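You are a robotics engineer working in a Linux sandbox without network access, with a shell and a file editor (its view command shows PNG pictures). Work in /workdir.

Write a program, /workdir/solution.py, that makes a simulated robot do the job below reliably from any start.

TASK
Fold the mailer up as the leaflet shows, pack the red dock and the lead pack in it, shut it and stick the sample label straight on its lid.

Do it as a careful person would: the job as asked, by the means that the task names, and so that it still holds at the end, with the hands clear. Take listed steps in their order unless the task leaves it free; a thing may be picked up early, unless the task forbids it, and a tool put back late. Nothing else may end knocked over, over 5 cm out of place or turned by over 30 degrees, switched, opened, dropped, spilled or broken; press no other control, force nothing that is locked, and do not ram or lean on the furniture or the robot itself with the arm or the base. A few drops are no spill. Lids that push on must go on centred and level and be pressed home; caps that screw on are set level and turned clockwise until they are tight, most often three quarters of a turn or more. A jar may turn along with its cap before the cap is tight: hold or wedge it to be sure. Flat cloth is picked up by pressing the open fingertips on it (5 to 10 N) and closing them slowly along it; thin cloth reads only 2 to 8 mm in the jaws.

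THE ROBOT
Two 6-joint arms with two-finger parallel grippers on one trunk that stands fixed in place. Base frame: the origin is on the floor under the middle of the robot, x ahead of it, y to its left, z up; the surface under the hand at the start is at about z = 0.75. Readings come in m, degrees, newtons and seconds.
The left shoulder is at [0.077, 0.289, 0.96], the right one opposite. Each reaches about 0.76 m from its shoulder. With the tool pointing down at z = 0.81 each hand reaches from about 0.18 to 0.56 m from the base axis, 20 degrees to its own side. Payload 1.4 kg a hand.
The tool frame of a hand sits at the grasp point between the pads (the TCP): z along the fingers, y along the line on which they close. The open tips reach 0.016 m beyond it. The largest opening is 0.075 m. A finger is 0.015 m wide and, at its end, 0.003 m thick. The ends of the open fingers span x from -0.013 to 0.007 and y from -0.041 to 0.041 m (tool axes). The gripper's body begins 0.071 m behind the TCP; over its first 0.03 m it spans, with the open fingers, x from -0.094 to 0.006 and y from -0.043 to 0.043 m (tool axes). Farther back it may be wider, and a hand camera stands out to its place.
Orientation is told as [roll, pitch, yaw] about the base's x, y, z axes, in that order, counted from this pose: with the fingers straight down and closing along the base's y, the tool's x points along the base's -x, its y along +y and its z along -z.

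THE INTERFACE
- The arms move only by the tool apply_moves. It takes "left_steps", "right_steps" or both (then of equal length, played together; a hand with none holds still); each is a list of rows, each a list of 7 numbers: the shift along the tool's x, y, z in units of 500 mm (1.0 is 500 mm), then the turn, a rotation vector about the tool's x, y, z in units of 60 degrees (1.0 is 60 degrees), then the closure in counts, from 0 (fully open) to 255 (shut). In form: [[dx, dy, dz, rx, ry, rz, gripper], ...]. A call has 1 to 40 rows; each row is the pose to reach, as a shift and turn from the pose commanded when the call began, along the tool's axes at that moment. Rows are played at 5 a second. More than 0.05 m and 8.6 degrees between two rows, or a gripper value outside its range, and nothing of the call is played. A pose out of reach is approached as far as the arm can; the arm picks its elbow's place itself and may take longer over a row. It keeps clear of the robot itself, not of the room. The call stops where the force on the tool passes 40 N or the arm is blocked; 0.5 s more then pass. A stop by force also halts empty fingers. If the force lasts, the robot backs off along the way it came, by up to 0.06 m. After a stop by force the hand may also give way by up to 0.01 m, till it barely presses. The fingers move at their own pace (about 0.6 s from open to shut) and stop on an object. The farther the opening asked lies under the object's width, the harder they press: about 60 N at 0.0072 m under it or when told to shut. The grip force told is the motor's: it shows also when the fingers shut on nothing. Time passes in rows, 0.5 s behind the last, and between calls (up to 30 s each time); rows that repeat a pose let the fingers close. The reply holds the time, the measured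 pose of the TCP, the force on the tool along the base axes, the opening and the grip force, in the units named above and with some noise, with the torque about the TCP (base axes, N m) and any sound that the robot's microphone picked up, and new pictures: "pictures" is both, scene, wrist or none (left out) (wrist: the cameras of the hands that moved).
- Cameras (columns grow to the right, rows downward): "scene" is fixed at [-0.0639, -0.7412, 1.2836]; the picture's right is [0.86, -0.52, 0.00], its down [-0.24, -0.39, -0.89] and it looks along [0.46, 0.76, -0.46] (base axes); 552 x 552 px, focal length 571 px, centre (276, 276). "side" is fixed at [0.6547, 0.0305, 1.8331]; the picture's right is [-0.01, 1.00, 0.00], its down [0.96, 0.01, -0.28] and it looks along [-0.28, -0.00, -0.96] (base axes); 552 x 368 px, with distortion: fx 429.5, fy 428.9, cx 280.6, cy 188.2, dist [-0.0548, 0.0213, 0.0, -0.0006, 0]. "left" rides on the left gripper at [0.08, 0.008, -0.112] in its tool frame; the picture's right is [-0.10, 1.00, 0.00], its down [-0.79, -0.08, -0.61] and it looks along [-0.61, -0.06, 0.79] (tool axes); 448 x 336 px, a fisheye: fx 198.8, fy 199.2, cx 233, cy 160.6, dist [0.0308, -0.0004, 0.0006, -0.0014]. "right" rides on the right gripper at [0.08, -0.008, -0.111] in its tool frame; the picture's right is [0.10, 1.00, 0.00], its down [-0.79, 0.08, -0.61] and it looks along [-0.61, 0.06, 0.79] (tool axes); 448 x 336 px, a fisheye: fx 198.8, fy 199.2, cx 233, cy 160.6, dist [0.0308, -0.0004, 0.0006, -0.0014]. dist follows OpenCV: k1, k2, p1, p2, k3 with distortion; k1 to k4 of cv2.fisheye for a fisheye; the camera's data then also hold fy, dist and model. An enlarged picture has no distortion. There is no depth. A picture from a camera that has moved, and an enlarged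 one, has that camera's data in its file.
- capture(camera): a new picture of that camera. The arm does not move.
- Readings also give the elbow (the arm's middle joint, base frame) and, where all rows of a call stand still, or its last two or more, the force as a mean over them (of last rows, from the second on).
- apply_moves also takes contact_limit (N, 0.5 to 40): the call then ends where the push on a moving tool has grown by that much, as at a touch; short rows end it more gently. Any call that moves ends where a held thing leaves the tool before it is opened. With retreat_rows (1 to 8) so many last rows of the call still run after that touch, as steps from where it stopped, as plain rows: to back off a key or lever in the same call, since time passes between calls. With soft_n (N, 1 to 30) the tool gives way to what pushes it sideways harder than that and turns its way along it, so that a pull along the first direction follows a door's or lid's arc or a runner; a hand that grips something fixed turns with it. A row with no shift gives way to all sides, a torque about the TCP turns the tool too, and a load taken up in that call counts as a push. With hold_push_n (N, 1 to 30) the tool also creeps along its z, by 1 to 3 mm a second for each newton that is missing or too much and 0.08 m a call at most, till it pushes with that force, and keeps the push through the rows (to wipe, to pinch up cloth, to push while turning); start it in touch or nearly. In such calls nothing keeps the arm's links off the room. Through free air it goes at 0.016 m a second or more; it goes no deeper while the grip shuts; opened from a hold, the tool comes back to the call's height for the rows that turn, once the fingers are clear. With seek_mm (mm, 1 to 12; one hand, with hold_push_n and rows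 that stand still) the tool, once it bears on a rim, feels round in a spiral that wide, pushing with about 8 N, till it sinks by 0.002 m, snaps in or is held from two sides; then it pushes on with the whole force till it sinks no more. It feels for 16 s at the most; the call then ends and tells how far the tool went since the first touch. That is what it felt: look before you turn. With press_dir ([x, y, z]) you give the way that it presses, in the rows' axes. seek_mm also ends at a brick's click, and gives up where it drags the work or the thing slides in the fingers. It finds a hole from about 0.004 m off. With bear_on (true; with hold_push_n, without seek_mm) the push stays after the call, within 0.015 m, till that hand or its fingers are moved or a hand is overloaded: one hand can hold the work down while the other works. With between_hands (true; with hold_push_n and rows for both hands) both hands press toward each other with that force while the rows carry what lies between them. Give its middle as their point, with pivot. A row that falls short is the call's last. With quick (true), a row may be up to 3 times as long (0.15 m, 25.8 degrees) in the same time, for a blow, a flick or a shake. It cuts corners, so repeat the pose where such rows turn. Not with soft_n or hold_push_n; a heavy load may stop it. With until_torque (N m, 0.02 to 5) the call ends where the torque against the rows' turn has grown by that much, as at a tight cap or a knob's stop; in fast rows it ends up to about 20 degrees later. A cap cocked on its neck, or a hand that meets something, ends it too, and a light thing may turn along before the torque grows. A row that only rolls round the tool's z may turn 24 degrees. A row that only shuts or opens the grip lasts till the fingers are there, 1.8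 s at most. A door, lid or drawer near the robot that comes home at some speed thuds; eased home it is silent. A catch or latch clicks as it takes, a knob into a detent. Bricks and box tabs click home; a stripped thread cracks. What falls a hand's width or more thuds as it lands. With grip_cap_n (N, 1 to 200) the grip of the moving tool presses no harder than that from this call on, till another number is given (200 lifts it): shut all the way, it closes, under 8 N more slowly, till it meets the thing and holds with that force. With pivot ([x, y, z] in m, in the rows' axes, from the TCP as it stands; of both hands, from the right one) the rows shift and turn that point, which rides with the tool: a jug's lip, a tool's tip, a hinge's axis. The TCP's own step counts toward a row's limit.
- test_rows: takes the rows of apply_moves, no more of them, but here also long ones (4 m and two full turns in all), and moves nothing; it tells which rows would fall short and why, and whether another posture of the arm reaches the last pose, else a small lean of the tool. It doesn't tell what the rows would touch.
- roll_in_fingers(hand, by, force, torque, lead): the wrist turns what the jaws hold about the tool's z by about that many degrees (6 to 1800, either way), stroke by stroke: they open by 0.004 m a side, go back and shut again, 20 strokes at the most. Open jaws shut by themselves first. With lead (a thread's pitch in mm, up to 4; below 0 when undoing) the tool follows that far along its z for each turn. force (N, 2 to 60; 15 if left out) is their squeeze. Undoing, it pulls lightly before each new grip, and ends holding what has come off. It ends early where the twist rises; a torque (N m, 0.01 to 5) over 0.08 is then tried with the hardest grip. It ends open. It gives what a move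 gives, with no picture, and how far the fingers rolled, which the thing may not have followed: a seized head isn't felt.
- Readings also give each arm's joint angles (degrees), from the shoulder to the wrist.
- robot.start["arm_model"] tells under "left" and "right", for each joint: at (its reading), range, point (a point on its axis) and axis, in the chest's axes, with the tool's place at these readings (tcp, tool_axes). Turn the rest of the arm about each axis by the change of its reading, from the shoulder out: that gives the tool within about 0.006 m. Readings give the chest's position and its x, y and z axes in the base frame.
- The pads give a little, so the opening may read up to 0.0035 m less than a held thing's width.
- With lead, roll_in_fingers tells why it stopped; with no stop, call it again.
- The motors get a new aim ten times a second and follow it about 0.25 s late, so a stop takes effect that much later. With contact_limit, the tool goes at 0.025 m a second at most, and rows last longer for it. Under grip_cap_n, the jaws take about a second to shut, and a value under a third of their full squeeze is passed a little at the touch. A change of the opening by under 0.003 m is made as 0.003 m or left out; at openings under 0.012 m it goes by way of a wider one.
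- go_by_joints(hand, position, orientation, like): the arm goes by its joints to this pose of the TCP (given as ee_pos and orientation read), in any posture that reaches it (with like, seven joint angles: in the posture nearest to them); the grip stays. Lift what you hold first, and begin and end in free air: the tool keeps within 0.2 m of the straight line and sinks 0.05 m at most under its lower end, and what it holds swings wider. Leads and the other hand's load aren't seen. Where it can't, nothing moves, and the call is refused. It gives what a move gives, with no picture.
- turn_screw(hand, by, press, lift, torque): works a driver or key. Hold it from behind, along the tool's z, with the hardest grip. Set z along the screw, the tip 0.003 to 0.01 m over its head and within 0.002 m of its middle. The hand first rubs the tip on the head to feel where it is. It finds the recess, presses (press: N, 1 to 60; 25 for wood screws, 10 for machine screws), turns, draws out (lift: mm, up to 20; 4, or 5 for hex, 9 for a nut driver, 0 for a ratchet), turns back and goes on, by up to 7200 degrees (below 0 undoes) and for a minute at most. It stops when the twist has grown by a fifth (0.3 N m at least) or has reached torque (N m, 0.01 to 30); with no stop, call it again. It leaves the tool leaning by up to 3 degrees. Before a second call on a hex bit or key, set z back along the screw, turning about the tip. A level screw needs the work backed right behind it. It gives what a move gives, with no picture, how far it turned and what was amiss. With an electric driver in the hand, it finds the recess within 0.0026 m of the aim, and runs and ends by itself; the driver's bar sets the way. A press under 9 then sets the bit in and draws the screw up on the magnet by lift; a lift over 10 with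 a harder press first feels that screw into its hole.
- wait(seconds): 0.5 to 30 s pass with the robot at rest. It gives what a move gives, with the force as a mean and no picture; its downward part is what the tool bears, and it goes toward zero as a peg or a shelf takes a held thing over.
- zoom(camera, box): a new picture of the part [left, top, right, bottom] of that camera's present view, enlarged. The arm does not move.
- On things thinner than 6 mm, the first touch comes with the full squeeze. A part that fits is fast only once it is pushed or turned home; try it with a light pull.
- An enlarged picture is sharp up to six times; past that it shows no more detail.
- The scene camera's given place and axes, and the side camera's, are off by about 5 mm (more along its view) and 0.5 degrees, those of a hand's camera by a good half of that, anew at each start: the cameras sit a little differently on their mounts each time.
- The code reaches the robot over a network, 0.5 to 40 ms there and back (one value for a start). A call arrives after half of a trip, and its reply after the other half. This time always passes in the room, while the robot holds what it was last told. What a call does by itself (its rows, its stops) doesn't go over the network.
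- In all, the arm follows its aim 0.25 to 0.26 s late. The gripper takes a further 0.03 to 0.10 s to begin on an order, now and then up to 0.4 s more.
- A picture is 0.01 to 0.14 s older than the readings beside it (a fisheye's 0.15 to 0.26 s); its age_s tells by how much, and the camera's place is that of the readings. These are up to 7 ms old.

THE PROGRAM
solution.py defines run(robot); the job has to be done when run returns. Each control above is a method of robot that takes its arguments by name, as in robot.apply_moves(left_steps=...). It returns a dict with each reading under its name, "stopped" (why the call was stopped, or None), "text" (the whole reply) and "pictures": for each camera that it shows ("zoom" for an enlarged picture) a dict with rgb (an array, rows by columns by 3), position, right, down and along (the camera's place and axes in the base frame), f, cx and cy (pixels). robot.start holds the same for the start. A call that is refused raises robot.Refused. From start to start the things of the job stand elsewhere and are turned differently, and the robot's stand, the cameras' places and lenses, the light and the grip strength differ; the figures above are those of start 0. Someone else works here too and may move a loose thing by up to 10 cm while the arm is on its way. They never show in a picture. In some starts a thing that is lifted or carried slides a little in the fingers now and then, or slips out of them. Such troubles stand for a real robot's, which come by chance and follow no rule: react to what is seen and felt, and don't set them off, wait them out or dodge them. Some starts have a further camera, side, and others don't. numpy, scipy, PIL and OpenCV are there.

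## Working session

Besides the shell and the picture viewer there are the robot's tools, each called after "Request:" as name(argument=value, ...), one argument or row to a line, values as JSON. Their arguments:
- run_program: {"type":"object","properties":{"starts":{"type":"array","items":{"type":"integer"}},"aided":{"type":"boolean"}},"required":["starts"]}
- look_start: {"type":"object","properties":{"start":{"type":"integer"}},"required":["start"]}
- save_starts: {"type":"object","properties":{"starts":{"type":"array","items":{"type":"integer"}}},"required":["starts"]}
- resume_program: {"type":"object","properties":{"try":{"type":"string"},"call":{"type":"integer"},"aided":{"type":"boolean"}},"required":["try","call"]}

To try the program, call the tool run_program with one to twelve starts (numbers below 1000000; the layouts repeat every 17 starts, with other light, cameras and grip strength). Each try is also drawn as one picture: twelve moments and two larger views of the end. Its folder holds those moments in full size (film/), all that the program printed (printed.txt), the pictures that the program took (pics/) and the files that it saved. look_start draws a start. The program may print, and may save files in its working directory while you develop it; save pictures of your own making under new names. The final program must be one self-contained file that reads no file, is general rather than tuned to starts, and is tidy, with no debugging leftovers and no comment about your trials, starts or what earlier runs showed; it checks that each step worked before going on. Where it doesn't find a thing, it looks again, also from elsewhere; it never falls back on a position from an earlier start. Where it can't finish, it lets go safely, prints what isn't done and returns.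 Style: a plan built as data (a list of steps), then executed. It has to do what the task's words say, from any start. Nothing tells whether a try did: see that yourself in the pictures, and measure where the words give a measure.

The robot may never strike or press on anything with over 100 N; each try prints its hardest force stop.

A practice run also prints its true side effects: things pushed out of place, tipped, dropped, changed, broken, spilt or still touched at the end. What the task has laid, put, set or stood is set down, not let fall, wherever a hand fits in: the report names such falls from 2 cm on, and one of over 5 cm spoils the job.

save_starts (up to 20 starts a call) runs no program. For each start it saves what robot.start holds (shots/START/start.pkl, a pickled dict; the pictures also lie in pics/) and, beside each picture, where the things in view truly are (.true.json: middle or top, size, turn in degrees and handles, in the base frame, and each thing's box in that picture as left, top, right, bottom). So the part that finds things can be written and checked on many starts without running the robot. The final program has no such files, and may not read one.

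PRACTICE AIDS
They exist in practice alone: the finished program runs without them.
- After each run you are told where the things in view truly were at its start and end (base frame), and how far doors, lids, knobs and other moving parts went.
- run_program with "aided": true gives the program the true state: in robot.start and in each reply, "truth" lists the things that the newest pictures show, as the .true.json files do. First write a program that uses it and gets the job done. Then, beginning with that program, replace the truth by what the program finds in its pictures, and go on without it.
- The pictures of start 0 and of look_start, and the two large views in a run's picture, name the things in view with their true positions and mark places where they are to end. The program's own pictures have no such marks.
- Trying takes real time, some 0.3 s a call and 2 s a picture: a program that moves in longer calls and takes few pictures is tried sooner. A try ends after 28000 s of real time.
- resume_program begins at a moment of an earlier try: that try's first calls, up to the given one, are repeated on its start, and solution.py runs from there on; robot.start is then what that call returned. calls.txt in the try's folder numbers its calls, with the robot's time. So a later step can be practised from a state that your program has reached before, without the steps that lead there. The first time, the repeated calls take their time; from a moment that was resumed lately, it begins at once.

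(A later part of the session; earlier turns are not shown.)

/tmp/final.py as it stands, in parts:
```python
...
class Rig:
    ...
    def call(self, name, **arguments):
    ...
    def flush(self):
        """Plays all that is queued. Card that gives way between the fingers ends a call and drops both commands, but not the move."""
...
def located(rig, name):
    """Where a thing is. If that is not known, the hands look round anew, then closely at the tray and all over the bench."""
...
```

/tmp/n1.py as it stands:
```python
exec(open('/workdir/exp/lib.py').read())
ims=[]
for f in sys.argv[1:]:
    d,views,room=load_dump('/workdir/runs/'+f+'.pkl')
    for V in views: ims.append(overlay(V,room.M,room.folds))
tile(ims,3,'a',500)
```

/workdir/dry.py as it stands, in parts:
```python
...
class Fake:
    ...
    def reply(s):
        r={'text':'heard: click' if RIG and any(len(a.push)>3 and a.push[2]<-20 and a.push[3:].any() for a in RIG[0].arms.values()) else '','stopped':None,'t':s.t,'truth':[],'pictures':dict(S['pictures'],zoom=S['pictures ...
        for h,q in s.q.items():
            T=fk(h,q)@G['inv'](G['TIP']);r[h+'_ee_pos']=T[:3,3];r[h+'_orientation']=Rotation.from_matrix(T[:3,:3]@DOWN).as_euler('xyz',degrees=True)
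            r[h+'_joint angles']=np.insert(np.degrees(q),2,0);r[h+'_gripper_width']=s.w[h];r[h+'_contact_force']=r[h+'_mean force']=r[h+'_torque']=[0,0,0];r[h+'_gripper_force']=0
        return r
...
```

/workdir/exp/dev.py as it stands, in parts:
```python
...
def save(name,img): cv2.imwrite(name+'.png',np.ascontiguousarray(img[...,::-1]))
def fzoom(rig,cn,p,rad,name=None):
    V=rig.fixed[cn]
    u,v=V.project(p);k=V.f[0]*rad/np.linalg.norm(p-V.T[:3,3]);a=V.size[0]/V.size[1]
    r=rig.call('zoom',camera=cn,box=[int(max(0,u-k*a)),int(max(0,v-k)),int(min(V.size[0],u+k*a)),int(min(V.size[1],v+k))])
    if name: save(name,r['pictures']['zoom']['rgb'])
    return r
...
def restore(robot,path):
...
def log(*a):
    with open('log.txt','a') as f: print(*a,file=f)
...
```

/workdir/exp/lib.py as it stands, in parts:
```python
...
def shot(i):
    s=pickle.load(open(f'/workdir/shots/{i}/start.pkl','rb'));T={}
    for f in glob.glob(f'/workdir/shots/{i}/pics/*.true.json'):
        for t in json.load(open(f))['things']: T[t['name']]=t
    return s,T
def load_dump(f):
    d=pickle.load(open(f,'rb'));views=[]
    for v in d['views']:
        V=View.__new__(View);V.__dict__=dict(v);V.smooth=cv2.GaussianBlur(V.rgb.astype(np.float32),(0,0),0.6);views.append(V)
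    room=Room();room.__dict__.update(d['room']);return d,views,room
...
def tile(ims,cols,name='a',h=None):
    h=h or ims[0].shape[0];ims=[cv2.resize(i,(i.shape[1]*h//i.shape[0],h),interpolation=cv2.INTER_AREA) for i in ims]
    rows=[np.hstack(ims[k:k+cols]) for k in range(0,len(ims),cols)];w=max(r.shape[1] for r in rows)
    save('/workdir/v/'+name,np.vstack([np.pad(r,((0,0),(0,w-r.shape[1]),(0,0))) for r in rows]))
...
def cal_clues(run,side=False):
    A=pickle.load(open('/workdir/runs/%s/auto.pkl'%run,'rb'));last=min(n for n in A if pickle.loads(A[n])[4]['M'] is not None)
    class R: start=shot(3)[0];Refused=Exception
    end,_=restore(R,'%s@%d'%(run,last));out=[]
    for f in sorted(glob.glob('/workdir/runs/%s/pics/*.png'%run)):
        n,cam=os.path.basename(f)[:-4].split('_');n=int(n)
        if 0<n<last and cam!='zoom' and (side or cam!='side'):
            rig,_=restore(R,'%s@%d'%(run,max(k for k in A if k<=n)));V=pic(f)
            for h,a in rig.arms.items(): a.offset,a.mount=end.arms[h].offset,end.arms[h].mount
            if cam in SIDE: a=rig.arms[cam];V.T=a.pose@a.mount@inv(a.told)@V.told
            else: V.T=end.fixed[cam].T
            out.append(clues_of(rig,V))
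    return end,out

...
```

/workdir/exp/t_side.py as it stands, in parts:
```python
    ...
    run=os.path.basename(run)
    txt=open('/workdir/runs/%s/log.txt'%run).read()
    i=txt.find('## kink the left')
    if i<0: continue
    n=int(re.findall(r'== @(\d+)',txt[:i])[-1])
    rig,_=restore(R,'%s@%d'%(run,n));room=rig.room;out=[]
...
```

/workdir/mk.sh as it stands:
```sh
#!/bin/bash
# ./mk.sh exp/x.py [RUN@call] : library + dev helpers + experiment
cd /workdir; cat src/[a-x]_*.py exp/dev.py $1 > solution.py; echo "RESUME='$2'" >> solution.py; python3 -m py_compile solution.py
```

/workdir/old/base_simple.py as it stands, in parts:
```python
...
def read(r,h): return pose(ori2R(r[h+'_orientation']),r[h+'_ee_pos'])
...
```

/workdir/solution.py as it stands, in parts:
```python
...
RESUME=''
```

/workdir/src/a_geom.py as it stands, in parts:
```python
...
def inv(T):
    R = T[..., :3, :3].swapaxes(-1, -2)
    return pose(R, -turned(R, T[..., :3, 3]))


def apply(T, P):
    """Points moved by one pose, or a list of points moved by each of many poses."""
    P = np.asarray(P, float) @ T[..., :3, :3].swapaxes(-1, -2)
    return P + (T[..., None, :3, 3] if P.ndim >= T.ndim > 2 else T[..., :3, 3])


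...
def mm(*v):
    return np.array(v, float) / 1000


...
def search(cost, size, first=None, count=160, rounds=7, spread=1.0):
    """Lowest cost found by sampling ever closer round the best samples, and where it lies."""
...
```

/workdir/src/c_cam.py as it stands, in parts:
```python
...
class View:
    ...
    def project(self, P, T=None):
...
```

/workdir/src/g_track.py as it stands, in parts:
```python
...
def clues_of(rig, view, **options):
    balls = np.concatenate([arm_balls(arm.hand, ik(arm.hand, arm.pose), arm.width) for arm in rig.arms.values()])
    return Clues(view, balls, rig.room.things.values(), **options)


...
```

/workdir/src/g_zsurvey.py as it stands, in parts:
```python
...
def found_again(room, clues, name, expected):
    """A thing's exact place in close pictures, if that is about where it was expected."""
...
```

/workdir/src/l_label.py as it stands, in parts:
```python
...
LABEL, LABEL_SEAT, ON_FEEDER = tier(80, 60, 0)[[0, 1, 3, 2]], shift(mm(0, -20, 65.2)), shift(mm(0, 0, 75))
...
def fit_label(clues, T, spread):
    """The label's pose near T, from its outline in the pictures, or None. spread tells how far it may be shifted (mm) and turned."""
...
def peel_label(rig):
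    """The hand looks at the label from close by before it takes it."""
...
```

View /workdir/v/a.png

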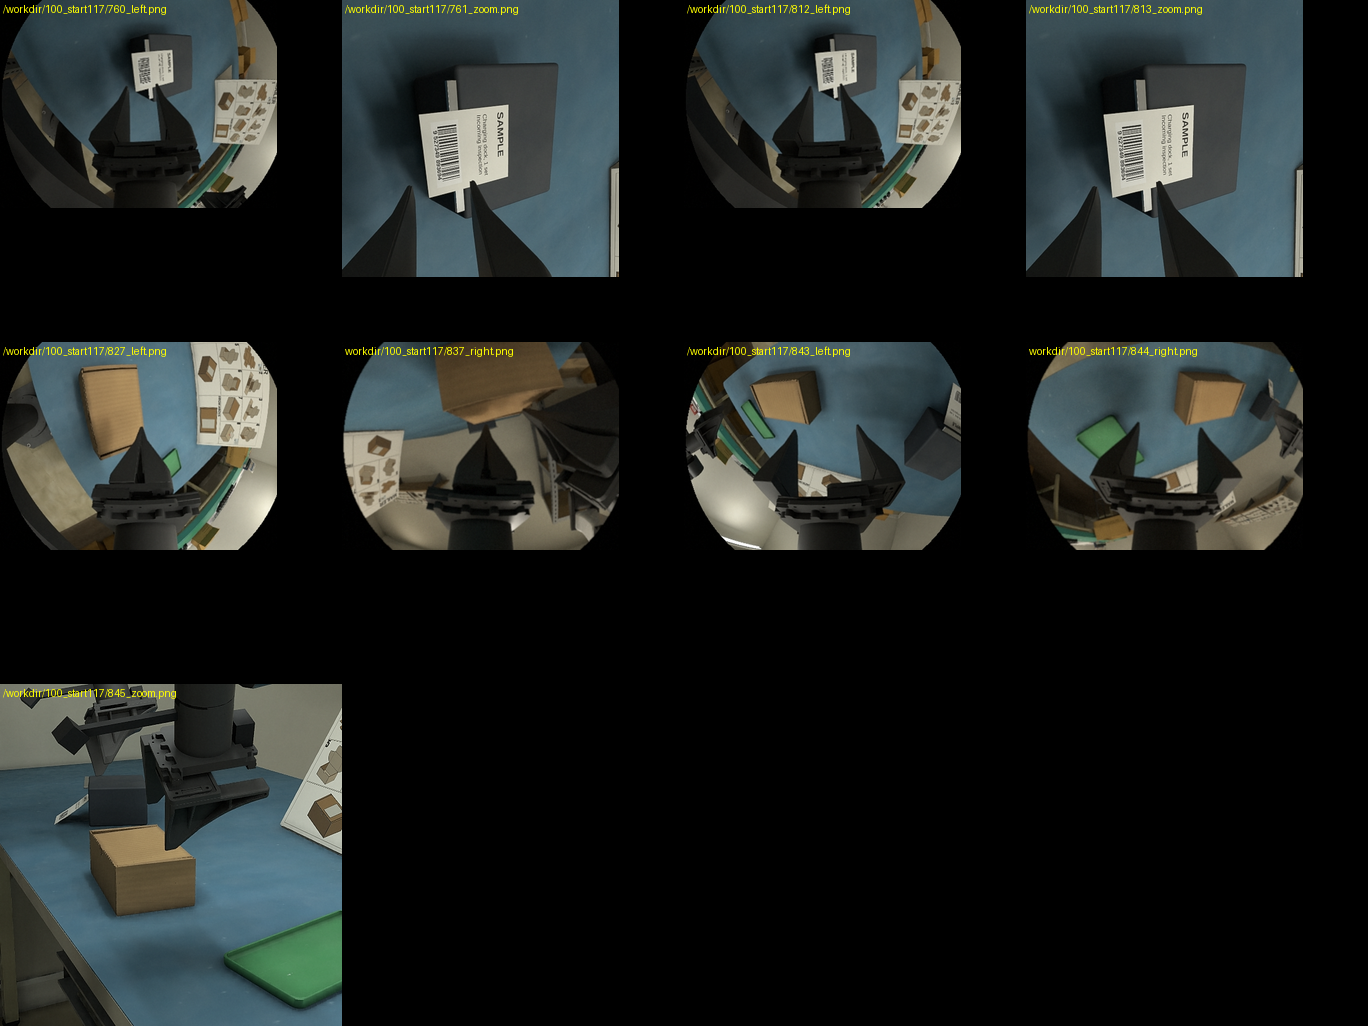

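```bash
cd /workdir && cat exp/n1.py film.py exp/t_stop.py
```

```text
def main(robot):
    global snap,laying
    rig=Rig(Counted(robot));execute(rig,PLAN[:1]);room=rig.room;T=located(rig,'label')
    class Free:
        cost=tight=0
        def choose(s,r): return s
    laying=lambda *a:Free()
    def snap(rig):
        for cam in ('scene','side'): fzoom(rig,cam,apply(T,mm(-20,0,100)),0.07,'f%03d_%s'%(rig.robot.n,cam))
    peel_label(rig);rig.flush();snap(rig)
    a=rig.left;P=rig.free_pose(a,pose(label_key(a.load[1],54,0,0)['axes'],[.36,.14,.92]));rig.travel(a,P);rig.flush()
    for cam in ('scene','side'): fzoom(rig,cam,a.pose[:3,3]-0.02*EZ,0.07,'z_'+cam)
"""film.py [run] first last [cols] [h] [pattern]"""
import sys,glob,os,cv2,numpy as np
a=sys.argv[1:]
run=sorted(glob.glob('/workdir/runs/'+a.pop(0)+'*'))[-1]
lo,hi=int(a[0]),int(a[1]);cols=int(a[2]) if len(a)>2 else 5;h=int(a[3]) if len(a)>3 else 300;pat=a[4] if len(a)>4 else ''
ims=[]
for f in sorted(glob.glob(run+'/f[0-9]*'+pat+'*.png')):
    n=int(os.path.basename(f)[1:].split('_')[0])
    if lo<=n<=hi:
        i=cv2.imread(f);i=cv2.resize(i,(i.shape[1]*h//i.shape[0],h),interpolation=cv2.INTER_AREA);cv2.putText(i,str(n),(4,16),0,0.55,(0,255,255),2);ims.append(i)
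rows=[np.hstack(ims[k:k+cols]) for k in range(0,len(ims),cols)];w=max(r.shape[1] for r in rows)
cv2.imwrite('/workdir/v/a.png',np.vstack([np.pad(r,((0,0),(0,w-r.shape[1]),(0,0))) for r in rows]));print(len(ims))
exec(open('/workdir/exp/lib.py').read())
import itertools
class R: start=shot(3)[0];Refused=Exception
S=np.array(list(itertools.product((1,-1),repeat=6)))
def ghost(h,q):
    P,A,T=joint_lines(h,q);J=np.concatenate([np.cross(A,T[:3,3]-P),A],-1);G=np.linalg.inv(J)[:3]*FRICTION*STIFFNESS
    return norm(S@G.T).max(),norm(G.T)
allv=[]
for d in sorted(sum((glob.glob('/workdir/runs/%s*'%p) for p in sys.argv[1:]),[])):
    A=pickle.load(open(d+'/auto.pkl','rb'));t=open(d+'/log.txt').read()
    for m in re.finditer(r'! (\d+) stopped in row (\d+) \((\w+) hand\): (the force.*? at (\d+)|the arm was blocked)',t):
        a=pickle.loads(A[int(m[1])])[1][m[3]];g=ghost(m[3],a['q'])
        print(d[14:].replace('start',''),m[1],re.findall('## (.*)',t[:m.start()])[-1][:22],'row',m[2],m[5],'ghost %.0f'%g[0],g[1].round(),np.degrees(a['q']).round(),'z%.0f'%(a['told'][2,3]*1e3-750))
    for n in list(A)[::9]:
        for h,a in pickle.loads(A[n])[1].items(): allv.append(ghost(h,a['q'])[0])
print(np.percentile(allv,[50,90,99,100]))
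```

```bash
cd /workdir && cat > exp/n2.py <<'EOF'
def main(robot):
    global snap
    rig=restore(robot,RESUME)[0];room=rig.room;T=located(rig,'label')
    def snap(rig):
        log('     F',rig.left.force.round(),[(t['centre'],t['tilt']) for t in rig.reply.get('truth',[]) if t['name']=='sample label'],np.degrees(rig.left.q).round())
        fzoom(rig,'scene',apply(T,mm(-20,0,100)),0.07,'f%03d_%s'%(rig.robot.n,'scene'))
        save('f%03d_left'%rig.robot.n,rig.call('zoom',camera='left',box=[150,60,320,230])['pictures']['zoom']['rgb'])
    peel_label(rig);rig.flush();snap(rig)
EOF
./mk.sh exp/n2.py 100_start117@743; python3 exp/t_stop.py 098 100
```

```text
098_100 113 set the front wall upr row 1 56 ghost 11 [2. 9. 4. 1. 0. 0.] [ 46.  18. 153. -30.  70. -30.] z5
098_100 127 set the front wall upr row 1 50 ghost 11 [2. 9. 4. 1. 0. 0.] [ 47.  18. 151. -27.  71. -32.] z7
098_100 142 set the front wall upr row 1 47 ghost 11 [2. 8. 4. 1. 0. 0.] [ 49.  18. 148. -22.  74. -30.] z6
098_100 153 set the front wall upr row 21 40 ghost 12 [2. 9. 4. 1. 0. 0.] [ 44.  18. 155. -32.  68. -27.] z6
098_100 762 stick the label on row 9 43 ghost 13 [ 3. 11.  4.  1.  0.  0.] [  5.  -4. 161. -12. 103. -98.] z76
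098_103 369 roll in the right wall row 8 40 ghost 10 [2. 7. 4. 1. 0. 0.] [  2.  26. 137. -14.  67.  23.] z9
098_96 53 raise the front wall row 2 None ghost 10 [2. 6. 4. 1. 0. 0.] [ 39.  21. 127.  20.  76. 103.] z46
100_107 369 roll in the left wall row 5 44 ghost 10 [2. 7. 4. 1. 0. 0.] [ 14.  25. 136. -14.  94.   5.] z-3
100_117 712 stick the label on row 2 40 ghost 13 [ 3. 11.  4.  1.  0.  0.] [  6.  -7. 161. -10. 104. -98.] z88
[10.228 14.462 34.241 79.496]
```

Request:
resume_program(
  try="100_start117",
  call=743,
  aided=true,
)

```text
start 117: the program ran to its end; ended at 1288 s after 46 calls; force stops 1, the hardest at 40 N; side effects: none; picture: runs/101_start117/film.png
truly, at the start (base frame, m): mailer middle [0.344, 0.068, 0.751], turned -74.0 degrees; red dock middle [0.565, -0.26, 0.778], turned 112.0 degrees; mailer inside top [0.347, 0.069, 0.752], turned -74.0 degrees; lead pack middle [0.477, -0.291, 0.764], turned 106.0 degrees; sample label middle [0.384, 0.352, 0.825], turned -101.0 degrees; mailer left outer wall middle [0.312, 0.177, 0.751], turned to -0.0 degrees (shut 90.0, open 0.0); mailer left back ear middle [0.394, 0.187, 0.751], turned to 0.0 degrees (shut 90.0, open 0.0); mailer left wall top middle [0.303, 0.21, 0.751], turned to -0.0 degrees (shut 90.0, open 0.0); mailer left inner wall middle [0.294, 0.242, 0.751], turned to -0.0 degrees (shut 90.0, open 0.0); mailer back wall middle [0.423, 0.091, 0.751], turned to -0.0 degrees (shut 90.0, open 0.0); mailer left front ear middle [0.238, 0.143, 0.751], turned to -0.0 degrees (shut 90.0, open 0.0); mailer left lid wing middle [0.476, 0.206, 0.751], turned to 0.0 degrees (shut 90.0, open 0.0); label feeder middle [0.426, 0.344, 0.787], turned -101.0 degrees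; mailer front wall middle [0.264, 0.045, 0.751], turned to 0.0 degrees (shut 90.0, open 0.0); mailer lid middle [0.502, 0.114, 0.751], turned to -0.0 degrees (shut 90.0, open 0.0); mailer right front ear middle [0.293, -0.051, 0.751], turned to -0.0 degrees (shut 90.0, open 0.0)
truly, at the end (base frame, m): sample label middle [0.366, 0.352, 0.79], turned -103.0 degrees; label feeder middle [0.426, 0.344, 0.787], turned -101.0 degrees; mailer right wall top middle [0.383, -0.105, 0.815], turned to 90.9 degrees (shut 90.0, open 0.0); mailer right outer wall middle [0.383, -0.107, 0.783], turned to 89.6 degrees (shut 90.0, open 0.0); mailer right inner wall middle [0.383, -0.102, 0.784], turned to 88.4 degrees (shut 90.0, open 0.0); mailer right lid wing middle [0.383, -0.096, 0.789], turned to 96.9 degrees (shut 90.0, open 0.0); mailer lid middle [0.381, -0.026, 0.813], turned to 91.5 degrees (shut 90.0, open 0.0); sample tray middle [0.523, -0.275, 0.756], turned 109.0 degrees; mailer left wall top middle [0.379, 0.052, 0.815], turned to 95.2 degrees (shut 90.0, open 0.0); mailer front wall middle [0.329, -0.028, 0.783], turned to 89.4 degrees (shut 90.0, open 0.0); mailer tuck flap middle [0.331, -0.028, 0.782], turned to 88.1 degrees (shut 90.0, open 0.0); mailer left outer wall middle [0.378, 0.055, 0.783], turned to 89.6 degrees (shut 90.0, open 0.0); mailer left inner wall middle [0.379, 0.049, 0.783], turned to 84.2 degrees (shut 90.0, open 0.0)
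truly, parts that move: mailer left outer wall turns from 90 (shut) to 0 (open) degrees: -0 at the start, -0 to 93.3 on the way, 89.6 at the end; mailer left back ear turns from 90 (shut) to 0 (open) degrees: 0 at the start, -50.4 to 151.6 on the way, 89.5 at the end; mailer left wall top turns from 90 (shut) to 0 (open) degrees: -0 at the start, -0.1 to 96.3 on the way, 95.2 at the end; mailer left inner wall turns from 90 (shut) to 0 (open) degrees: -0 at the start, -0.1 to 131.2 on the way, 84.2 at the end; mailer back wall turns from 90 (shut) to 0 (open) degrees: -0 at the start, -0 to 155.5 on the way, 90.9 at the end; mailer left front ear turns from 90 (shut) to 0 (open) degrees: -0 at the start, -10.5 to 154.7 on the way, 89.5 at the end; mailer left lid wing turns from 90 (shut) to 0 (open) degrees: 0 at the start, 0 to 165.5 on the way, 98 at the end; mailer front wall turns from 90 (shut) to 0 (open) degrees: 0 at the start, 0 to 143.2 on the way, 89.4 at the end
```

```bash
cd /workdir && cat runs/101_start117/log.txt | cut -c1-200; ls runs/101_start117/*.png; python3 film.py 101_start117 0 2000 4 340
```

```text
   find label 2.7
   plan left (1, 15) 58 0.0 [0.]
   find label 1.2
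   close [-2.9  4.3] -0.1
   label fits [0.55 0.61 0.64 0.73 0.75 0.77 0.77 0.81 0.81]
   label fits [0.28 0.55 0.68 0.73 0.74 0.82 0.87 0.89 0.9 ]
   label [ 2.8 -0.8 -4.5  2.6 -1.   0.6]
     3 @760 [1. 1. 2.] [] 92/88/98/97 [90, 90, 90, 90]  w 20 20
     F [ 2. -0. -3.] [([0.368, 0.354, 0.832], 90)] [  7.  -4. 162. -13. 105. -98.]
     4 @763 [-1.  2. -1.] [] 92/88/98/97 [90, 90, 90, 90]  w 8 8
     F [-0.  1. -2.] [([0.366, 0.352, 0.79], 90)] [  8.  -6. 162. -11. 105. -97.]
     5 @766 [-1. -0. -2.] [] 92/88/98/97 [90, 90, 90, 90]  w 0 0
     F [ 1. -0. -1.] [([0.366, 0.352, 0.79], 90)] [  7.  -6. 162. -11. 106. -97.]
     6 @769 [1. 0. 1.] [] 92/88/98/97 [90, 90, 90, 90]  w 0 0
     F [-1.  1.  1.] [([0.366, 0.352, 0.79], 90)] [  8.  -6. 162. -11. 106. -97.]
     7 @772 [ 0. -0. -0.] [] 92/88/98/97 [90, 90, 90, 90]  w 0 0
     F [ 0.  1. -2.] [([0.366, 0.352, 0.79], 90)] [  8.  -9. 160.  -6. 106. -97.]
     8 @775 [0. 0. 1.] [] 92/88/98/97 [90, 90, 90, 90]  w 0 0
     F [ 1.  1. -2.] [([0.366, 0.352, 0.79], 90)] [  8. -12. 158.  -2. 106. -97.]
     9 @778 [-0.  0.  0.] [] 92/88/98/97 [90, 90, 90, 90]  w 0 0
     F [ 1.  1. -2.] [([0.366, 0.352, 0.79], 90)] [  8. -14. 155.   4. 106. -97.]
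     10 @781 [1. 0. 1.] [] 92/88/98/97 [90, 90, 90, 90]  w 0 0
     F [ 1.  1. -2.] [([0.366, 0.352, 0.79], 90)] [  9. -16. 152.   9. 106. -96.]
     11 @784 [-1.  1. -1.] [] 92/88/98/97 [90, 90, 90, 90]  w 0 0
     F [ 0.  1. -2.] [([0.366, 0.352, 0.79], 90)] [  9. -18. 145.  18. 107. -96.]
     F [-1. -1. -2.] [([0.366, 0.352, 0.79], 90)] [  9. -19. 144.  20. 107. -96.]
runs/101_start117/f760_scene.png
runs/101_start117/f761_left.png
runs/101_start117/f763_scene.png
runs/101_start117/f764_left.png
runs/101_start117/f766_scene.png
runs/101_start117/f767_left.png
runs/101_start117/f769_scene.png
runs/101_start117/f770_left.png
runs/101_start117/f772_scene.png
runs/101_start117/f773_left.png
runs/101_start117/f775_scene.png
runs/101_start117/f776_left.png
runs/101_start117/f778_scene.png
runs/101_start117/f779_left.png
runs/101_start117/f781_scene.png
runs/101_start117/f782_left.png
runs/101_start117/f784_scene.png
runs/101_start117/f785_left.png
runs/101_start117/f787_scene.png
runs/101_start117/f788_left.png
runs/101_start117/film.png
20
```

View /workdir/v/a.png

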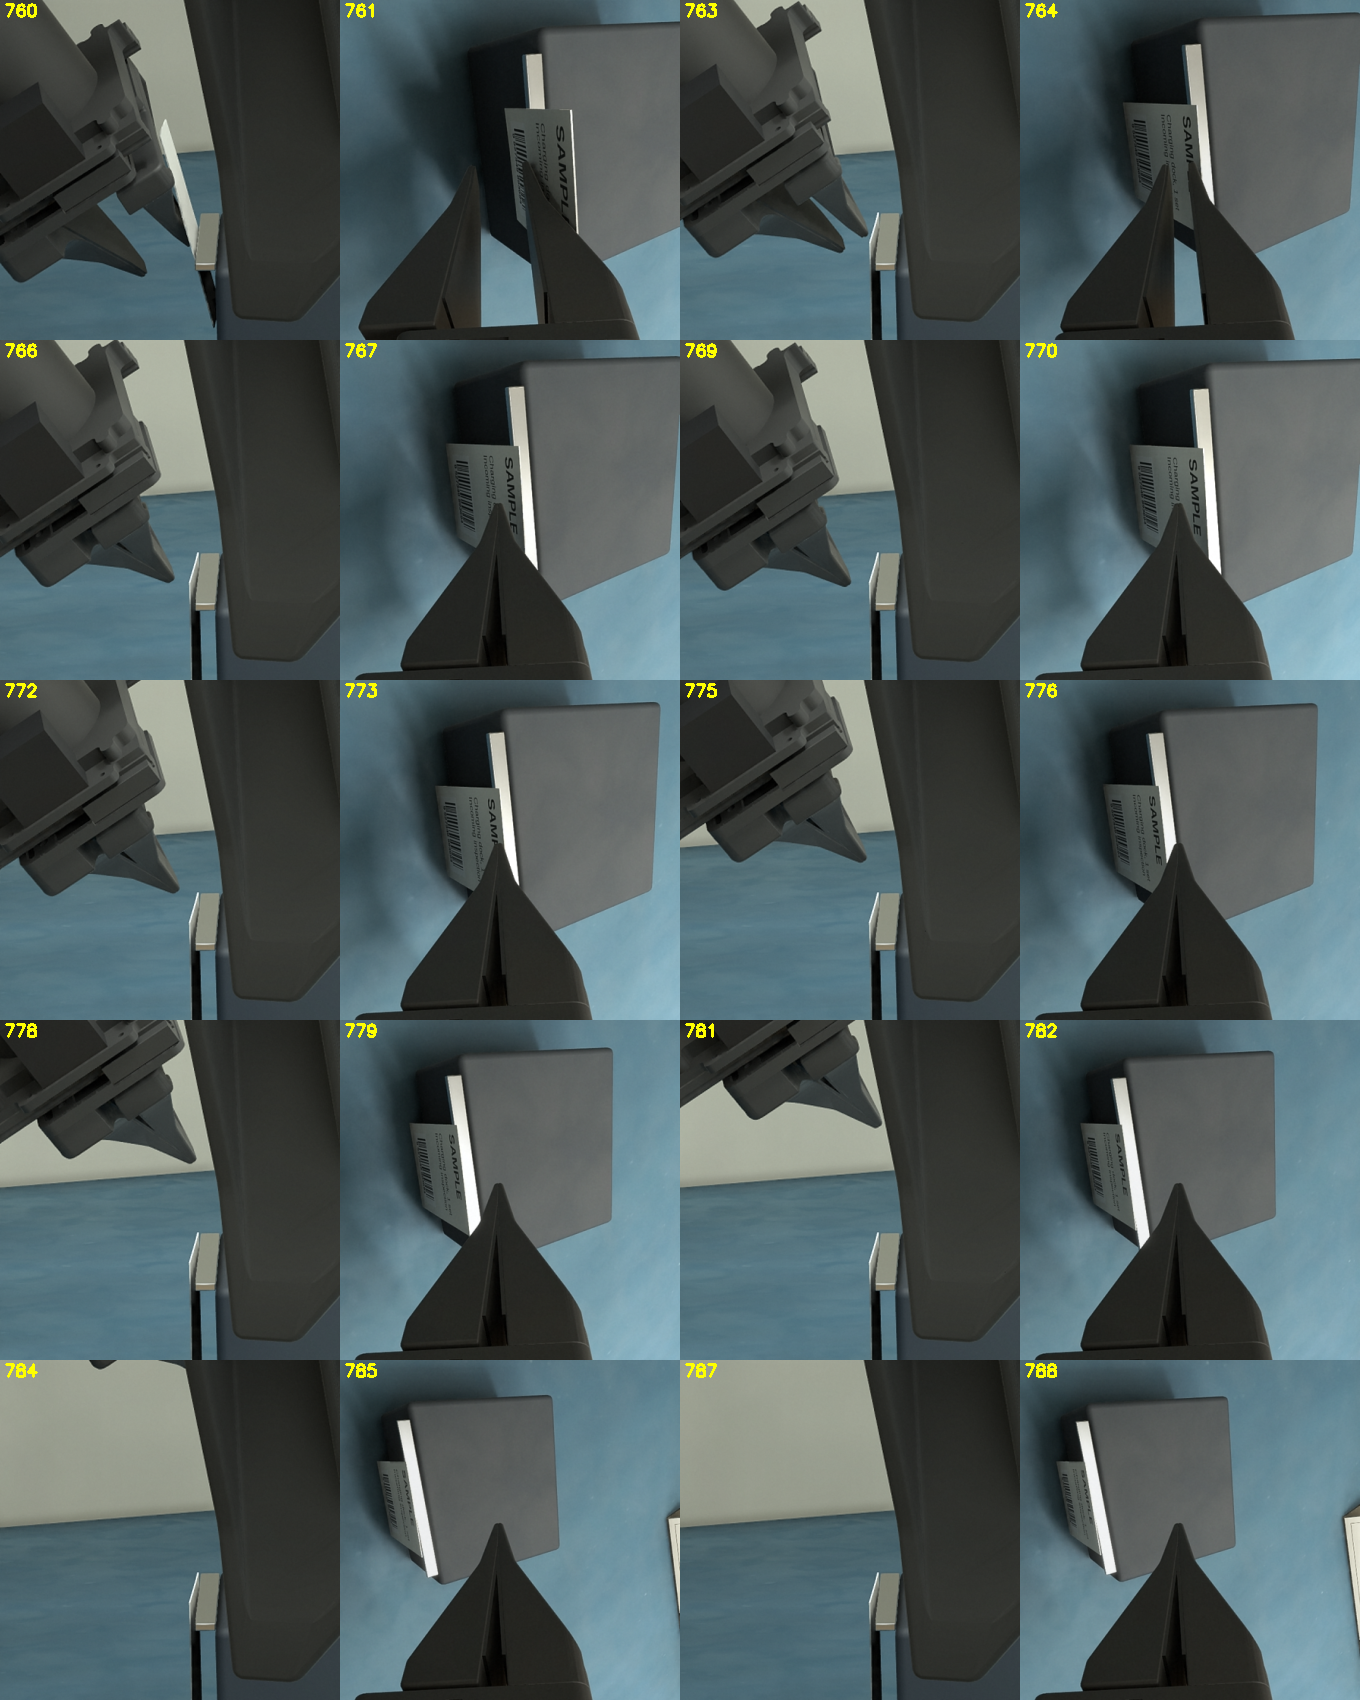

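```bash
cd /workdir && python3 - <<'EOF'
import glob,re
for d in sorted(glob.glob('runs/083*')+glob.glob('runs/089*')+glob.glob('runs/098*')+glob.glob('runs/100*')):
    t=open(d+'/log.txt').read()
    i=t.find('## stick the label')
    if i<0: continue
    s=t[i:];pl=re.search(r'plan left (\(.*?\) \d+ \S+)',s);cl=re.search(r'close (.*)',s);lb=re.search(r'   label (\[.*\])',s)
    ms=re.findall(r'^ +\d+ @\d+ (\[.*?\])',s,flags=re.M)[:3]
    print(d[5:],int(d.split('start')[1])%17,pl and pl[1],'|',cl and cl[1],'|',lb and lb[1],*ms)
EOF
cat src/g_acalib.py; sed -n '/^def hand_error/,/^$/p' src/g_track.py; sed -n '/^def close_up/,/^$/p;/^def found_again/,/^$/p' src/g_zsurvey.py
```

```text
083_start58 7 (1, 0) 42 0.0 | [5.9 2.2] -2.5 | [-1.2  0.6  1.5 -0.3 -1.   0.2] [-0. -1. -1.] [ 1. -2.  2.] [-1. -2. -5.]
083_start59 8 (1, 0) 42 0.11 | [ 5.7 -0.5] 0.9 | [-0.   0.3  0.2  0.3 -0.8  0.1] [1. 1. 2.] [2. 1. 3.] [ -7.   1. -14.]
083_start60 9 (1, 0) 42 0.0 | [ 3.2 -0.9] -0.1 | [ 0.4  0.1  0.2 -0.5 -1.1  0.4] [-1. -0. -2.] [-0. -0. -0.] [-3. -0. -5.]
083_start61 10 (-1, -30) 70 0.48 | [-0.7 -3.7] -0.8 | [-0.3  0.   0.7  0.6  0.9  0.1] [ 1.  0. -0.] [ 1.  1. -2.] [ 2.  9. -8.]
083_start62 11 (1, 0) 42 0.0 | [ 4.3 -3.7] 0.2 | [-1.1  0.8  1.3 -0.2 -0.7  0.4] [-0.  0.  0.] [-1. -0. -0.] [-3. -0. -5.]
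083_start64 13 (1, 15) 58 0.11 | [ 2.5 -2.9] -0.1 | [-0.3  0.2  0.3 -1.  -1.4  0. ] [-1.  4.  0.] [-2. -1. -6.] [-5. -1. -7.]
083_start68 0 (1, 0) 42 0.0 | [2.9 1.3] 0.7 | [-1.6  1.   1.6 -0.2 -0.9  0.1] [ 1. -1.  3.] [-0. -2. -5.] [-2. -1. -5.]
083_start69 1 (-1, 15) 70 0.0 | [ 0.6 -1.1] 0.5 | [ 2.3  4.4 -5.8 -0.4  0.4  0.3] [ 1. -1.  2.] [ 1. -3.  1.] [-5.  1. -8.]
083_start71 3 (-1, -15) 70 0.24 | [ 1.7 -2.5] -1.0 | [ 0.4  0.1 -0.8  0.2  0.1 -0.1] [ 0.  3. -2.] [ 0.  1. -3.] [ 2.  5. -6.]
083_start73 5 (1, 0) 70 0.01 | [-0.5  1.5] -0.2 | [ 1.1 -1.1 -3.1  0.3  0.1  0.3] [-1. -1. -1.] [-3.  0. -2.] [-2.  1. -3.]
089_start77 9 (1, 0) 42 0.0 | [6.3 5.2] -2.3 | [-0.8  0.5  1.  -0.4 -0.9  0.2] [-2.  0. -3.] [ 0.  0. -0.] [-3.  0. -6.]
089_start78 10 (-1, -30) 70 0.53 | [-2.8 -2.9] -0.7 | [ 2.1 -0.6 -4.2  0.2  0.4  0. ] [-3.  2. -3.] [-4.  3. -4.] [-0.  5. -3.]
089_start79 11 (1, 0) 42 0.0 | [ 4.5 -3.5] 0.2 | [ 0.4 -0.1  0.1 -0.8 -1.   0.2] [-2.  2. -0.] [-1.  1.  0.] [-3. -0. -4.]
089_start81 13 (1, 15) 58 0.08 | [ 1.4 -2. ] 0.2 | [ 0.   0.1 -0.1 -0.7 -1.2 -0.1] [-3.  3.  1.] [-5. -1. -4.] [-6.  1. -4.]
089_start82 14 (-1, 0) 70 0.01 | [-0.8  5.1] -0.9 | [-0.7 -0.9  1.8  0.4  0.1  0.1] [ 0. -0.  3.] [-1. -1.  3.] [ 0. -2. -0.]
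089_start83 15 (1, 0) 70 0.4 | [-2.5  3.7] 0.9 | [0.2 0.2 0.1 0.2 0.7 0.1] [-1.  0. -0.] [-3.  1. -1.] [1. 1. 1.]
089_start85 0 (1, 0) 42 0.0 | [2.  0.3] -0.4 | [-2.2  1.1  2.4 -0.1 -0.7  0.1] [ 1. -1.  3.] [ 2. -2.  2.] [-2. -2. -7.]
089_start87 2 (1, 0) 42 0.0 | [-1.4  6.2] 1.5 | [-0.6  0.4  0.6  0.8 -0.3  0.3] [-0.  1.  3.] [2. 1. 5.] [-2.  1. -9.]
089_start89 4 (-1, 0) 70 0.0 | [ 2.  -1.9] -0.1 | [ 1.2  0.9 -2.1  1.5 -0.2 -0. ] [2. 3. 1.] [ 1.  2. -0.] [ 1.  3. -4.]
098_start100 15 (1, 15) 58 0.0 | [-1.4  5.1] 1.1 | [ 2.4 -0.6 -3.3  0.6 -1.   0.4] [-3.  1. -2.] [-4.  0. -5.] [-6.  0. -6.]
098_start102 0 (1, 0) 42 0.0 | [3.4 0.6] -0.1 | [-0.5  0.4  0.7 -0.1 -0.8  0.2] [ 2. -2.  1.] [ 3. -3.  2.] [-1. -4. -7.]
098_start103 1 (-1, 15) 70 0.0 | [-2.2  4. ] -3.1 | [ 1.9  5.3 -6.4 -0.1  0.1  0.2] [-0. -0.  1.] [ 1. -3.  0.] [ 6. -8. -4.]
098_start104 2 (1, 0) 42 0.0 | [-3.9  6.3] -0.0 | [ 0.   0.1  0.2  0.5 -0.5  0.3] [-1. -0.  3.] [ 1. -1.  4.] [-2. -0. -6.]
098_start94 9 (1, 0) 42 0.0 | [9.1 5.2] -2.7 | [-1.   0.5  1.1 -0.4 -1.   0.3] [0. 1. 1.] [ 0. -1.  0.] [-2. -1. -6.]
098_start96 11 (1, 0) 42 0.0 | [ 4.1 -3.6] 0.7 | [-0.9  0.5  1.1 -0.5 -0.9  0.2] [-0.  3.  1.] [2. 1. 4.] [-2.  0. -6.]
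098_start98 13 (1, 15) 58 0.08 | [ 1.6 -2.6] -0.2 | [ 1.7 -0.3 -2.2 -1.4 -1.5 -0.1] [-2.  1. -1.] [-2.  1. -2.] [-5.  2. -4.]
098_start99 14 (-1, 0) 70 0.02 | [-0.2  3.7] -0.2 | [ 0.2  0.1 -0.2  0.6 -0.2  0.1] [ 2. -2.  1.] [ 3. -1.  0.] [ -2.  -1. -10.]
100_start105 3 (-1, -15) 70 0.24 | [ 1.9 -2.8] -1.0 | [-0.  -0.1  0.3  0.4  0.6  0.1] [ 0.  1. -1.] [ 1.  0. -2.] [-1.  4. -6.]
100_start106 4 (-1, -15) 70 0.2 | [ 0.9 -2.1] -0.9 | [ 1.9  0.6 -4.3  0.3 -0.1  0.1] [-2.  2. -4.] [-5.  2. -5.] [-3.  5. -6.]
100_start107 5 (1, 0) 70 0.06 | [0.5 1.1] 0.3 | [ 0.4 -0.3 -0.9  0.5 -0.  -0. ] [ 2. -0.  0.] [ 2.  0. -0.] [7. 0. 3.]
100_start108 6 (-1, -15) 70 0.0 | [ 2.1 -1.4] -0.4 | [-0.5 -0.2  1.3  0.3 -0.6 -0.2] [-1.  2. -1.] [-3.  1. -2.] [-2.  3. -2.]
100_start109 7 (1, 0) 42 0.0 | [ 3.  -0.4] -0.0 | [-1.7  1.2  2.2  0.1 -1.1  0.5] [1. 0. 2.] [ 0. -1.  2.] [-3. -1. -7.]
100_start112 10 (-1, -15) 70 0.25 | [-1.7 -3. ] -0.1 | [ 2.   0.5 -4.1  0.2  0.7 -0. ] [-2.  0. -3.] [-5.  0. -4.] [-2.  1. -3.]
100_start114 12 (1, 15) 42 0.0 | [4.3 1.5] 0.6 | [-1.4  0.3  1.6  0.9 -0.9  0.3] [ 3. -0.  4.] [ 3. -1.  1.] [-1. -2. -7.]
100_start117 15 (1, 15) 58 0.0 | [-1.8  3.6] 0.2 | [ 2.2 -0.6 -3.5  1.2 -0.7  0.3] [-1.  0. -2.] [ 0.  0. -1.] [ 1. -1.  4.]
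100_start120 1 (-1, 15) 70 0.0 | [1.9 1.9] -0.4 | [ 3.8  6.6 -8.1 -0.6  0.2  0.3] [ 1. -0. -0.] [ 3. -2. -0.] [ 4. -6.  1.]
100_start121 2 (1, 0) 42 0.0 | [9.1 2.4] 1.0 | [ 0.5 -0.1 -0.4  0.8 -0.4  0.1] [2. 0. 6.] [0. 0. 3.] [-3. -1. -6.]
# ---------------------------------------------------------------- calibration on the flat blank
TIP_BOX = (170, 105, 296, 199)
TIP_CORNERS = np.array([mm(5.5, -38.8, -0.3), mm(5.5, 38.8, -0.3)])


def fingertips(arm, view):
    """The directions in which the camera sees both open fingertips, dark against card or bench: a list that is empty if it does not."""
    light, camera = view.smooth.max(-1), inv(arm.told) @ view.told
    h, w = light.shape
    dark = (light < 0.5 * np.percentile(light[:h // 3], 60)) & ~is_bench(view.smooth)
    labels = cv2.connectedComponents(cv2.morphologyEx(dark.astype(np.uint8), cv2.MORPH_OPEN, np.ones((3, 3))))[1]
    fingers, tips = np.isin(labels, np.setdiff1d(labels[-5], [0])), []
    for half in (np.arange(w) < w / 2, np.arange(w) >= w / 2):
        v, u = np.nonzero(fingers & half)
        if len(v) < 500:
            return []
        tips.append([u[v < v.min() + 4].mean(), v.min() - 0.5])
    around, rays = view.colours(np.array(tips)[:, None] + [[0, -6], [-7, -4], [7, -4]]), view.rays(tips)
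    off = rays - unit(apply(inv(camera), TIP_CORNERS))
    likely = (is_card(around) | is_bench(around)).all() and norm(off).max() < 0.1 and norm(off[0] - off[1]) < 0.05
    return [(arm, camera, rays)] * bool(likely)


def fit_arms(rig, sightings, tips, M):
    """Fits joint offsets, camera mounts and the blank's pose to what the hands saw of the blank."""
    spread = np.r_[np.radians([1.5, 2, 2, 4, 4, 2]), np.radians([0.5] * 3), [0.005] * 3]

    def unpack(x):
        for k, arm in enumerate(rig.arms.values()):
            y = x[3 + 12 * k:15 + 12 * k] * spread
            arm.offset, arm.mount = y[:6], pose(rv(y[6:9]), y[9:])
        return M @ flat_pose(0.03 * x[0], 0.03 * x[1], 3 * x[2], 0)

    def misfit(x):
        blank, r = unpack(x), [x]
        for arm, q, lean, camera, on_blank, weight in sightings:
            seen, model = blank @ on_blank @ inv(camera) @ inv(arm.mount), arm.true_pose(q, lean)
            r += [weight * (seen - model)[:3, 3] / 0.0013, weight * log_rot(seen[:3, :3].T @ model[:3, :3]) / np.radians(0.25)]
        for arm, camera, rays in tips:
            r.append((unit(apply(inv(arm.mount @ camera), TIP_CORNERS)) - rays).ravel() / 0.001)
        return np.concatenate(r)
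    fit = least_squares(misfit, np.zeros(27), loss='soft_l1', f_scale=2, max_nfev=15)
    return unpack(fit.x), misfit(fit.x)


def sighting(arm, view, M, weight=1.0):
    T = camera_from_blank(view, M)
    if T is None:
        return []
    camera = inv(arm.told) @ view.told
    return [(arm, arm.q.copy(), arm.lean.copy(), camera, inv(M) @ T, weight)]


def home_pose(arm):
    return pose(tool_axes(0, 0, 15 * arm.s), [0.29, 0.28 * arm.s, 0.95])


CALIBRATION_POSES = [(40, 0, 100, 0, 0, 0), (20, 0, 55, 0, 0, 40), (-70, 0, 60, 10, -25, 70), (80, -30, 60, 0, -25, 20),
                     (20, 130, 70, -35, -10, -20), (0, 80, 60, 20, -10, -40)]


def fixed_views(rig):
    """Pictures from the fixed cameras, with the hands out of their way."""
    for arm in rig.arms.values():
        rig.travel(arm, home_pose(arm))
    rig.flush()
    return {camera: View(rig.call('capture', camera=camera)['pictures'][camera]) for camera in rig.robot.start['pictures'] if camera not in SIDE}


def card_moved(before, after):
    was, now = before.smooth, after.smooth
    return (is_card(was) & is_bench(now)).sum() > 120 and (is_bench(was) & is_card(now)).sum() > 120


def calibrate(rig):
    """The hands look at the flat blank from several sides, which tells where it lies and how far the arms' readings are off."""
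    before = fixed_views(rig)
    M = find_flat(before.values(), blank_mask(0.005, 0.32), 0, is_card, is_bench)[0]
    sightings, tips = [], []
    for arm in rig.arms.values():
        s = arm.s
        for k, (x, y, z, roll, pitch, yaw) in enumerate(CALIBRATION_POSES):
            T = rig.free_pose(arm, M @ pose(tool_axes(-s * roll, pitch, -s * yaw), mm(x, s * y, z)))
            if T is None:
                continue
            rig.travel(arm, T)
            rig.calm(arm)
            sightings += sighting(arm, rig.hand_view(arm), M)
            if k and not any(seen[0] is arm for seen in tips):
                tips += fingertips(arm, rig.hand_view(arm, TIP_BOX))
            if k == 0:
                M, _ = fit_arms(rig, sightings, tips, M)
        rig.travel(arm, home_pose(arm))
    rig.fixed = fixed_views(rig)
    if len(sightings) < 4 or any(card_moved(before[camera], view) for camera, view in rig.fixed.items()):
        raise Trouble('the blank was not seen lying still')
    M, r = fit_arms(rig, sightings, tips, M)
    log('cal', len(sightings), len(tips), np.sqrt((r[27:] ** 2).mean()), [(is_card(before[c].smooth) & is_bench(v.smooth)).sum() for c, v in rig.fixed.items()])  # DEV
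    if r[27:].std() > 2:
        raise Trouble('the pictures of the blank do not agree')
    rig.room.M, rig.room.folds = M, dict.fromkeys(NAMES[1:], 0.0)
    for view in rig.fixed.values():
        T = camera_from_blank(view, M, (14, 9, 6, 4, 3))
        log('fixed', T is not None)  # DEV
        view.T = view.T if T is None else T


def hand_error(rig, arm, least=0.2):
    """The move from where a hand is thought to be to where its camera sees it against the mailer."""
    room, clue = rig.room, clues_of(rig, rig.hand_view(arm), slack=(0.004, 0.8))
    dump(rig, 'near', [clue], tip=arm.pose)  # DEV
    thought = clue.view.T.copy()
    sure = fit_edges([clue], room.M, room.folds, [], reaches=(12, 8, 5, 3, 2), anchor=1e-5)[2]
    error = clue.view.T @ inv(thought)
    log('   near', round(sure, 2), ((error @ arm.pose - arm.pose)[:3, 3] @ room.M[:3, :3] * 1e3).round(1), np.degrees(log_rot(error[:3, :3])).round(1))  # DEV
    if sure < least:
        raise Trouble('the mailer is not as it was')
    return error

def close_up(rig, arm, point, radius=0.07):
    """A hand's picture, whole and enlarged round a point."""
    rig.calm(arm)
    whole = rig.hand_view(arm)
    clues = [clues_of(rig, view) for view in (whole, rig.hand_view(arm, box_round(whole, point, radius)))]
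    dump(rig, 'close', clues, truth=rig.reply.get('truth'))  # DEV
    return clues

def found_again(room, clues, name, expected):
    """A thing's exact place in close pictures, if that is about where it was expected."""
    if (T := find_thing(clues, name)) is None:
        forget(room, name)
        raise Trouble('the %s is gone' % name)
    T = T @ flat_pose(0, 0, 180 * (T[:3, 0] @ expected[:3, 0] < 0), 0)
    log('   close', ((inv(expected) @ T)[:2, 3] * 1e3).round(1), yaw_of(inv(expected) @ T).round(1))  # DEV
    note_thing(room, name, T)
    if max(np.divide(gap(T, expected), (0.02, 20))) > 1:
        raise Trouble('the %s is not where it was' % name)
    return T
```

```bash
cd /workdir && sed -n '/^def sheets/,/^$/p;/^def outlines/,/^$/p' src/g_zsurvey.py; cat > exp/t_lab2.py <<'EOF'
exec(open('/workdir/exp/lib.py').read())
log=lambda *a:None
ims=[]
for run in sys.argv[1:]:
    t=open('/workdir/runs/%s/log.txt'%run).read();n0=int(re.findall(r'== @(\d+)',t[:t.find('## stick the label')])[-1])
    f=[f for f in sorted(glob.glob('/workdir/runs/%s/close_*.pkl'%run)) if int(f[-7:-4])>n0][0]
    d,views,room=load_dump(f)
    class R: start=shot(3)[0];Refused=Exception
    A=pickle.load(open('/workdir/runs/%s/auto.pkl'%run,'rb'));rig,_=restore(R,'%s@%d'%(run,max(k for k in A if k<=int(f[-7:-4]))))
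    clues=[clues_of(rig,v) for v in views]
    T0=found_again(room,clues,'label',room.places['label'])@ON_FEEDER;T=fit_label(clues,T0,(6,6,5,1,1,5))
    V=views[1];k=3;im=cv2.resize(V.rgb,None,fx=k,fy=k,interpolation=cv2.INTER_CUBIC)
    for P,c in((T0,(255,0,0)),(T,(0,255,0))): cv2.polylines(im,[np.int32(((V.project(apply(P,LABEL))+.5)*k-.5)*8)],True,c,1,cv2.LINE_AA,3)
    u,v=np.int32(V.project(T[:3,3])*k);r=230;ims.append(np.pad(im,((r,r),(r,r),(0,0)))[v:v+2*r,u:u+2*r]);print(run,((inv(T0)@T)[:3,3]*1e3).round(1),np.degrees(rig.left.q).round())
tile(ims,3)
EOF
python3 exp/t_lab2.py 100_start117 100_start120 100_start112 100_start106 098_start103 100_start108
```

```text
def sheets(view):
    """What is white, with and without narrow strips, such as the feeder's shiny bar."""
    masks, width = whites(view), 2 * round(0.0045 * view.f[0] / max(view.T[2, 3] - TABLE_Z - 0.06, 0.08)) + 1
    for mask in map(np.uint8, masks[:]):
        cv2.drawContours(mask, cv2.findContours(mask, cv2.RETR_EXTERNAL, cv2.CHAIN_APPROX_NONE)[0], -1, 1, cv2.FILLED)
        disc = cv2.getStructuringElement(cv2.MORPH_ELLIPSE, (width, width))
        masks.append(mask & cv2.dilate(cv2.morphologyEx(mask, cv2.MORPH_OPEN, disc), np.ones((3, 3)), iterations=width // 12) > 0)
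    return masks

def outlines(clue, masks):
    found = []
    for mask in masks(clue.view):
        mask = cv2.morphologyEx(np.uint8(mask & (clue.maps[..., 2] > 0)), cv2.MORPH_CLOSE, np.ones((3, 3)))
        found += cv2.findContours(cv2.morphologyEx(mask, cv2.MORPH_OPEN, np.ones((3, 3))), cv2.RETR_EXTERNAL, cv2.CHAIN_APPROX_NONE)[0]
    return [outline[:, 0] for outline in found if len(outline) > 40]
Traceback (most recent call last):
  File "/workdir/exp/t_lab2.py", line 11, in <module>
    T0=found_again(room,clues,'label',room.places['label'])@ON_FEEDER;T=fit_label(clues,T0,(6,6,5,1,1,5))
       ~~~~~~~~~~~^^^^^^^^^^^^^^^^^^^^^^^^^^^^^^^^^^^^^^^^^
  File "/workdir/src/g_zsurvey.py", line 200, in found_again
    raise Trouble('the %s is gone' % name)
Trouble: the label is gone
```

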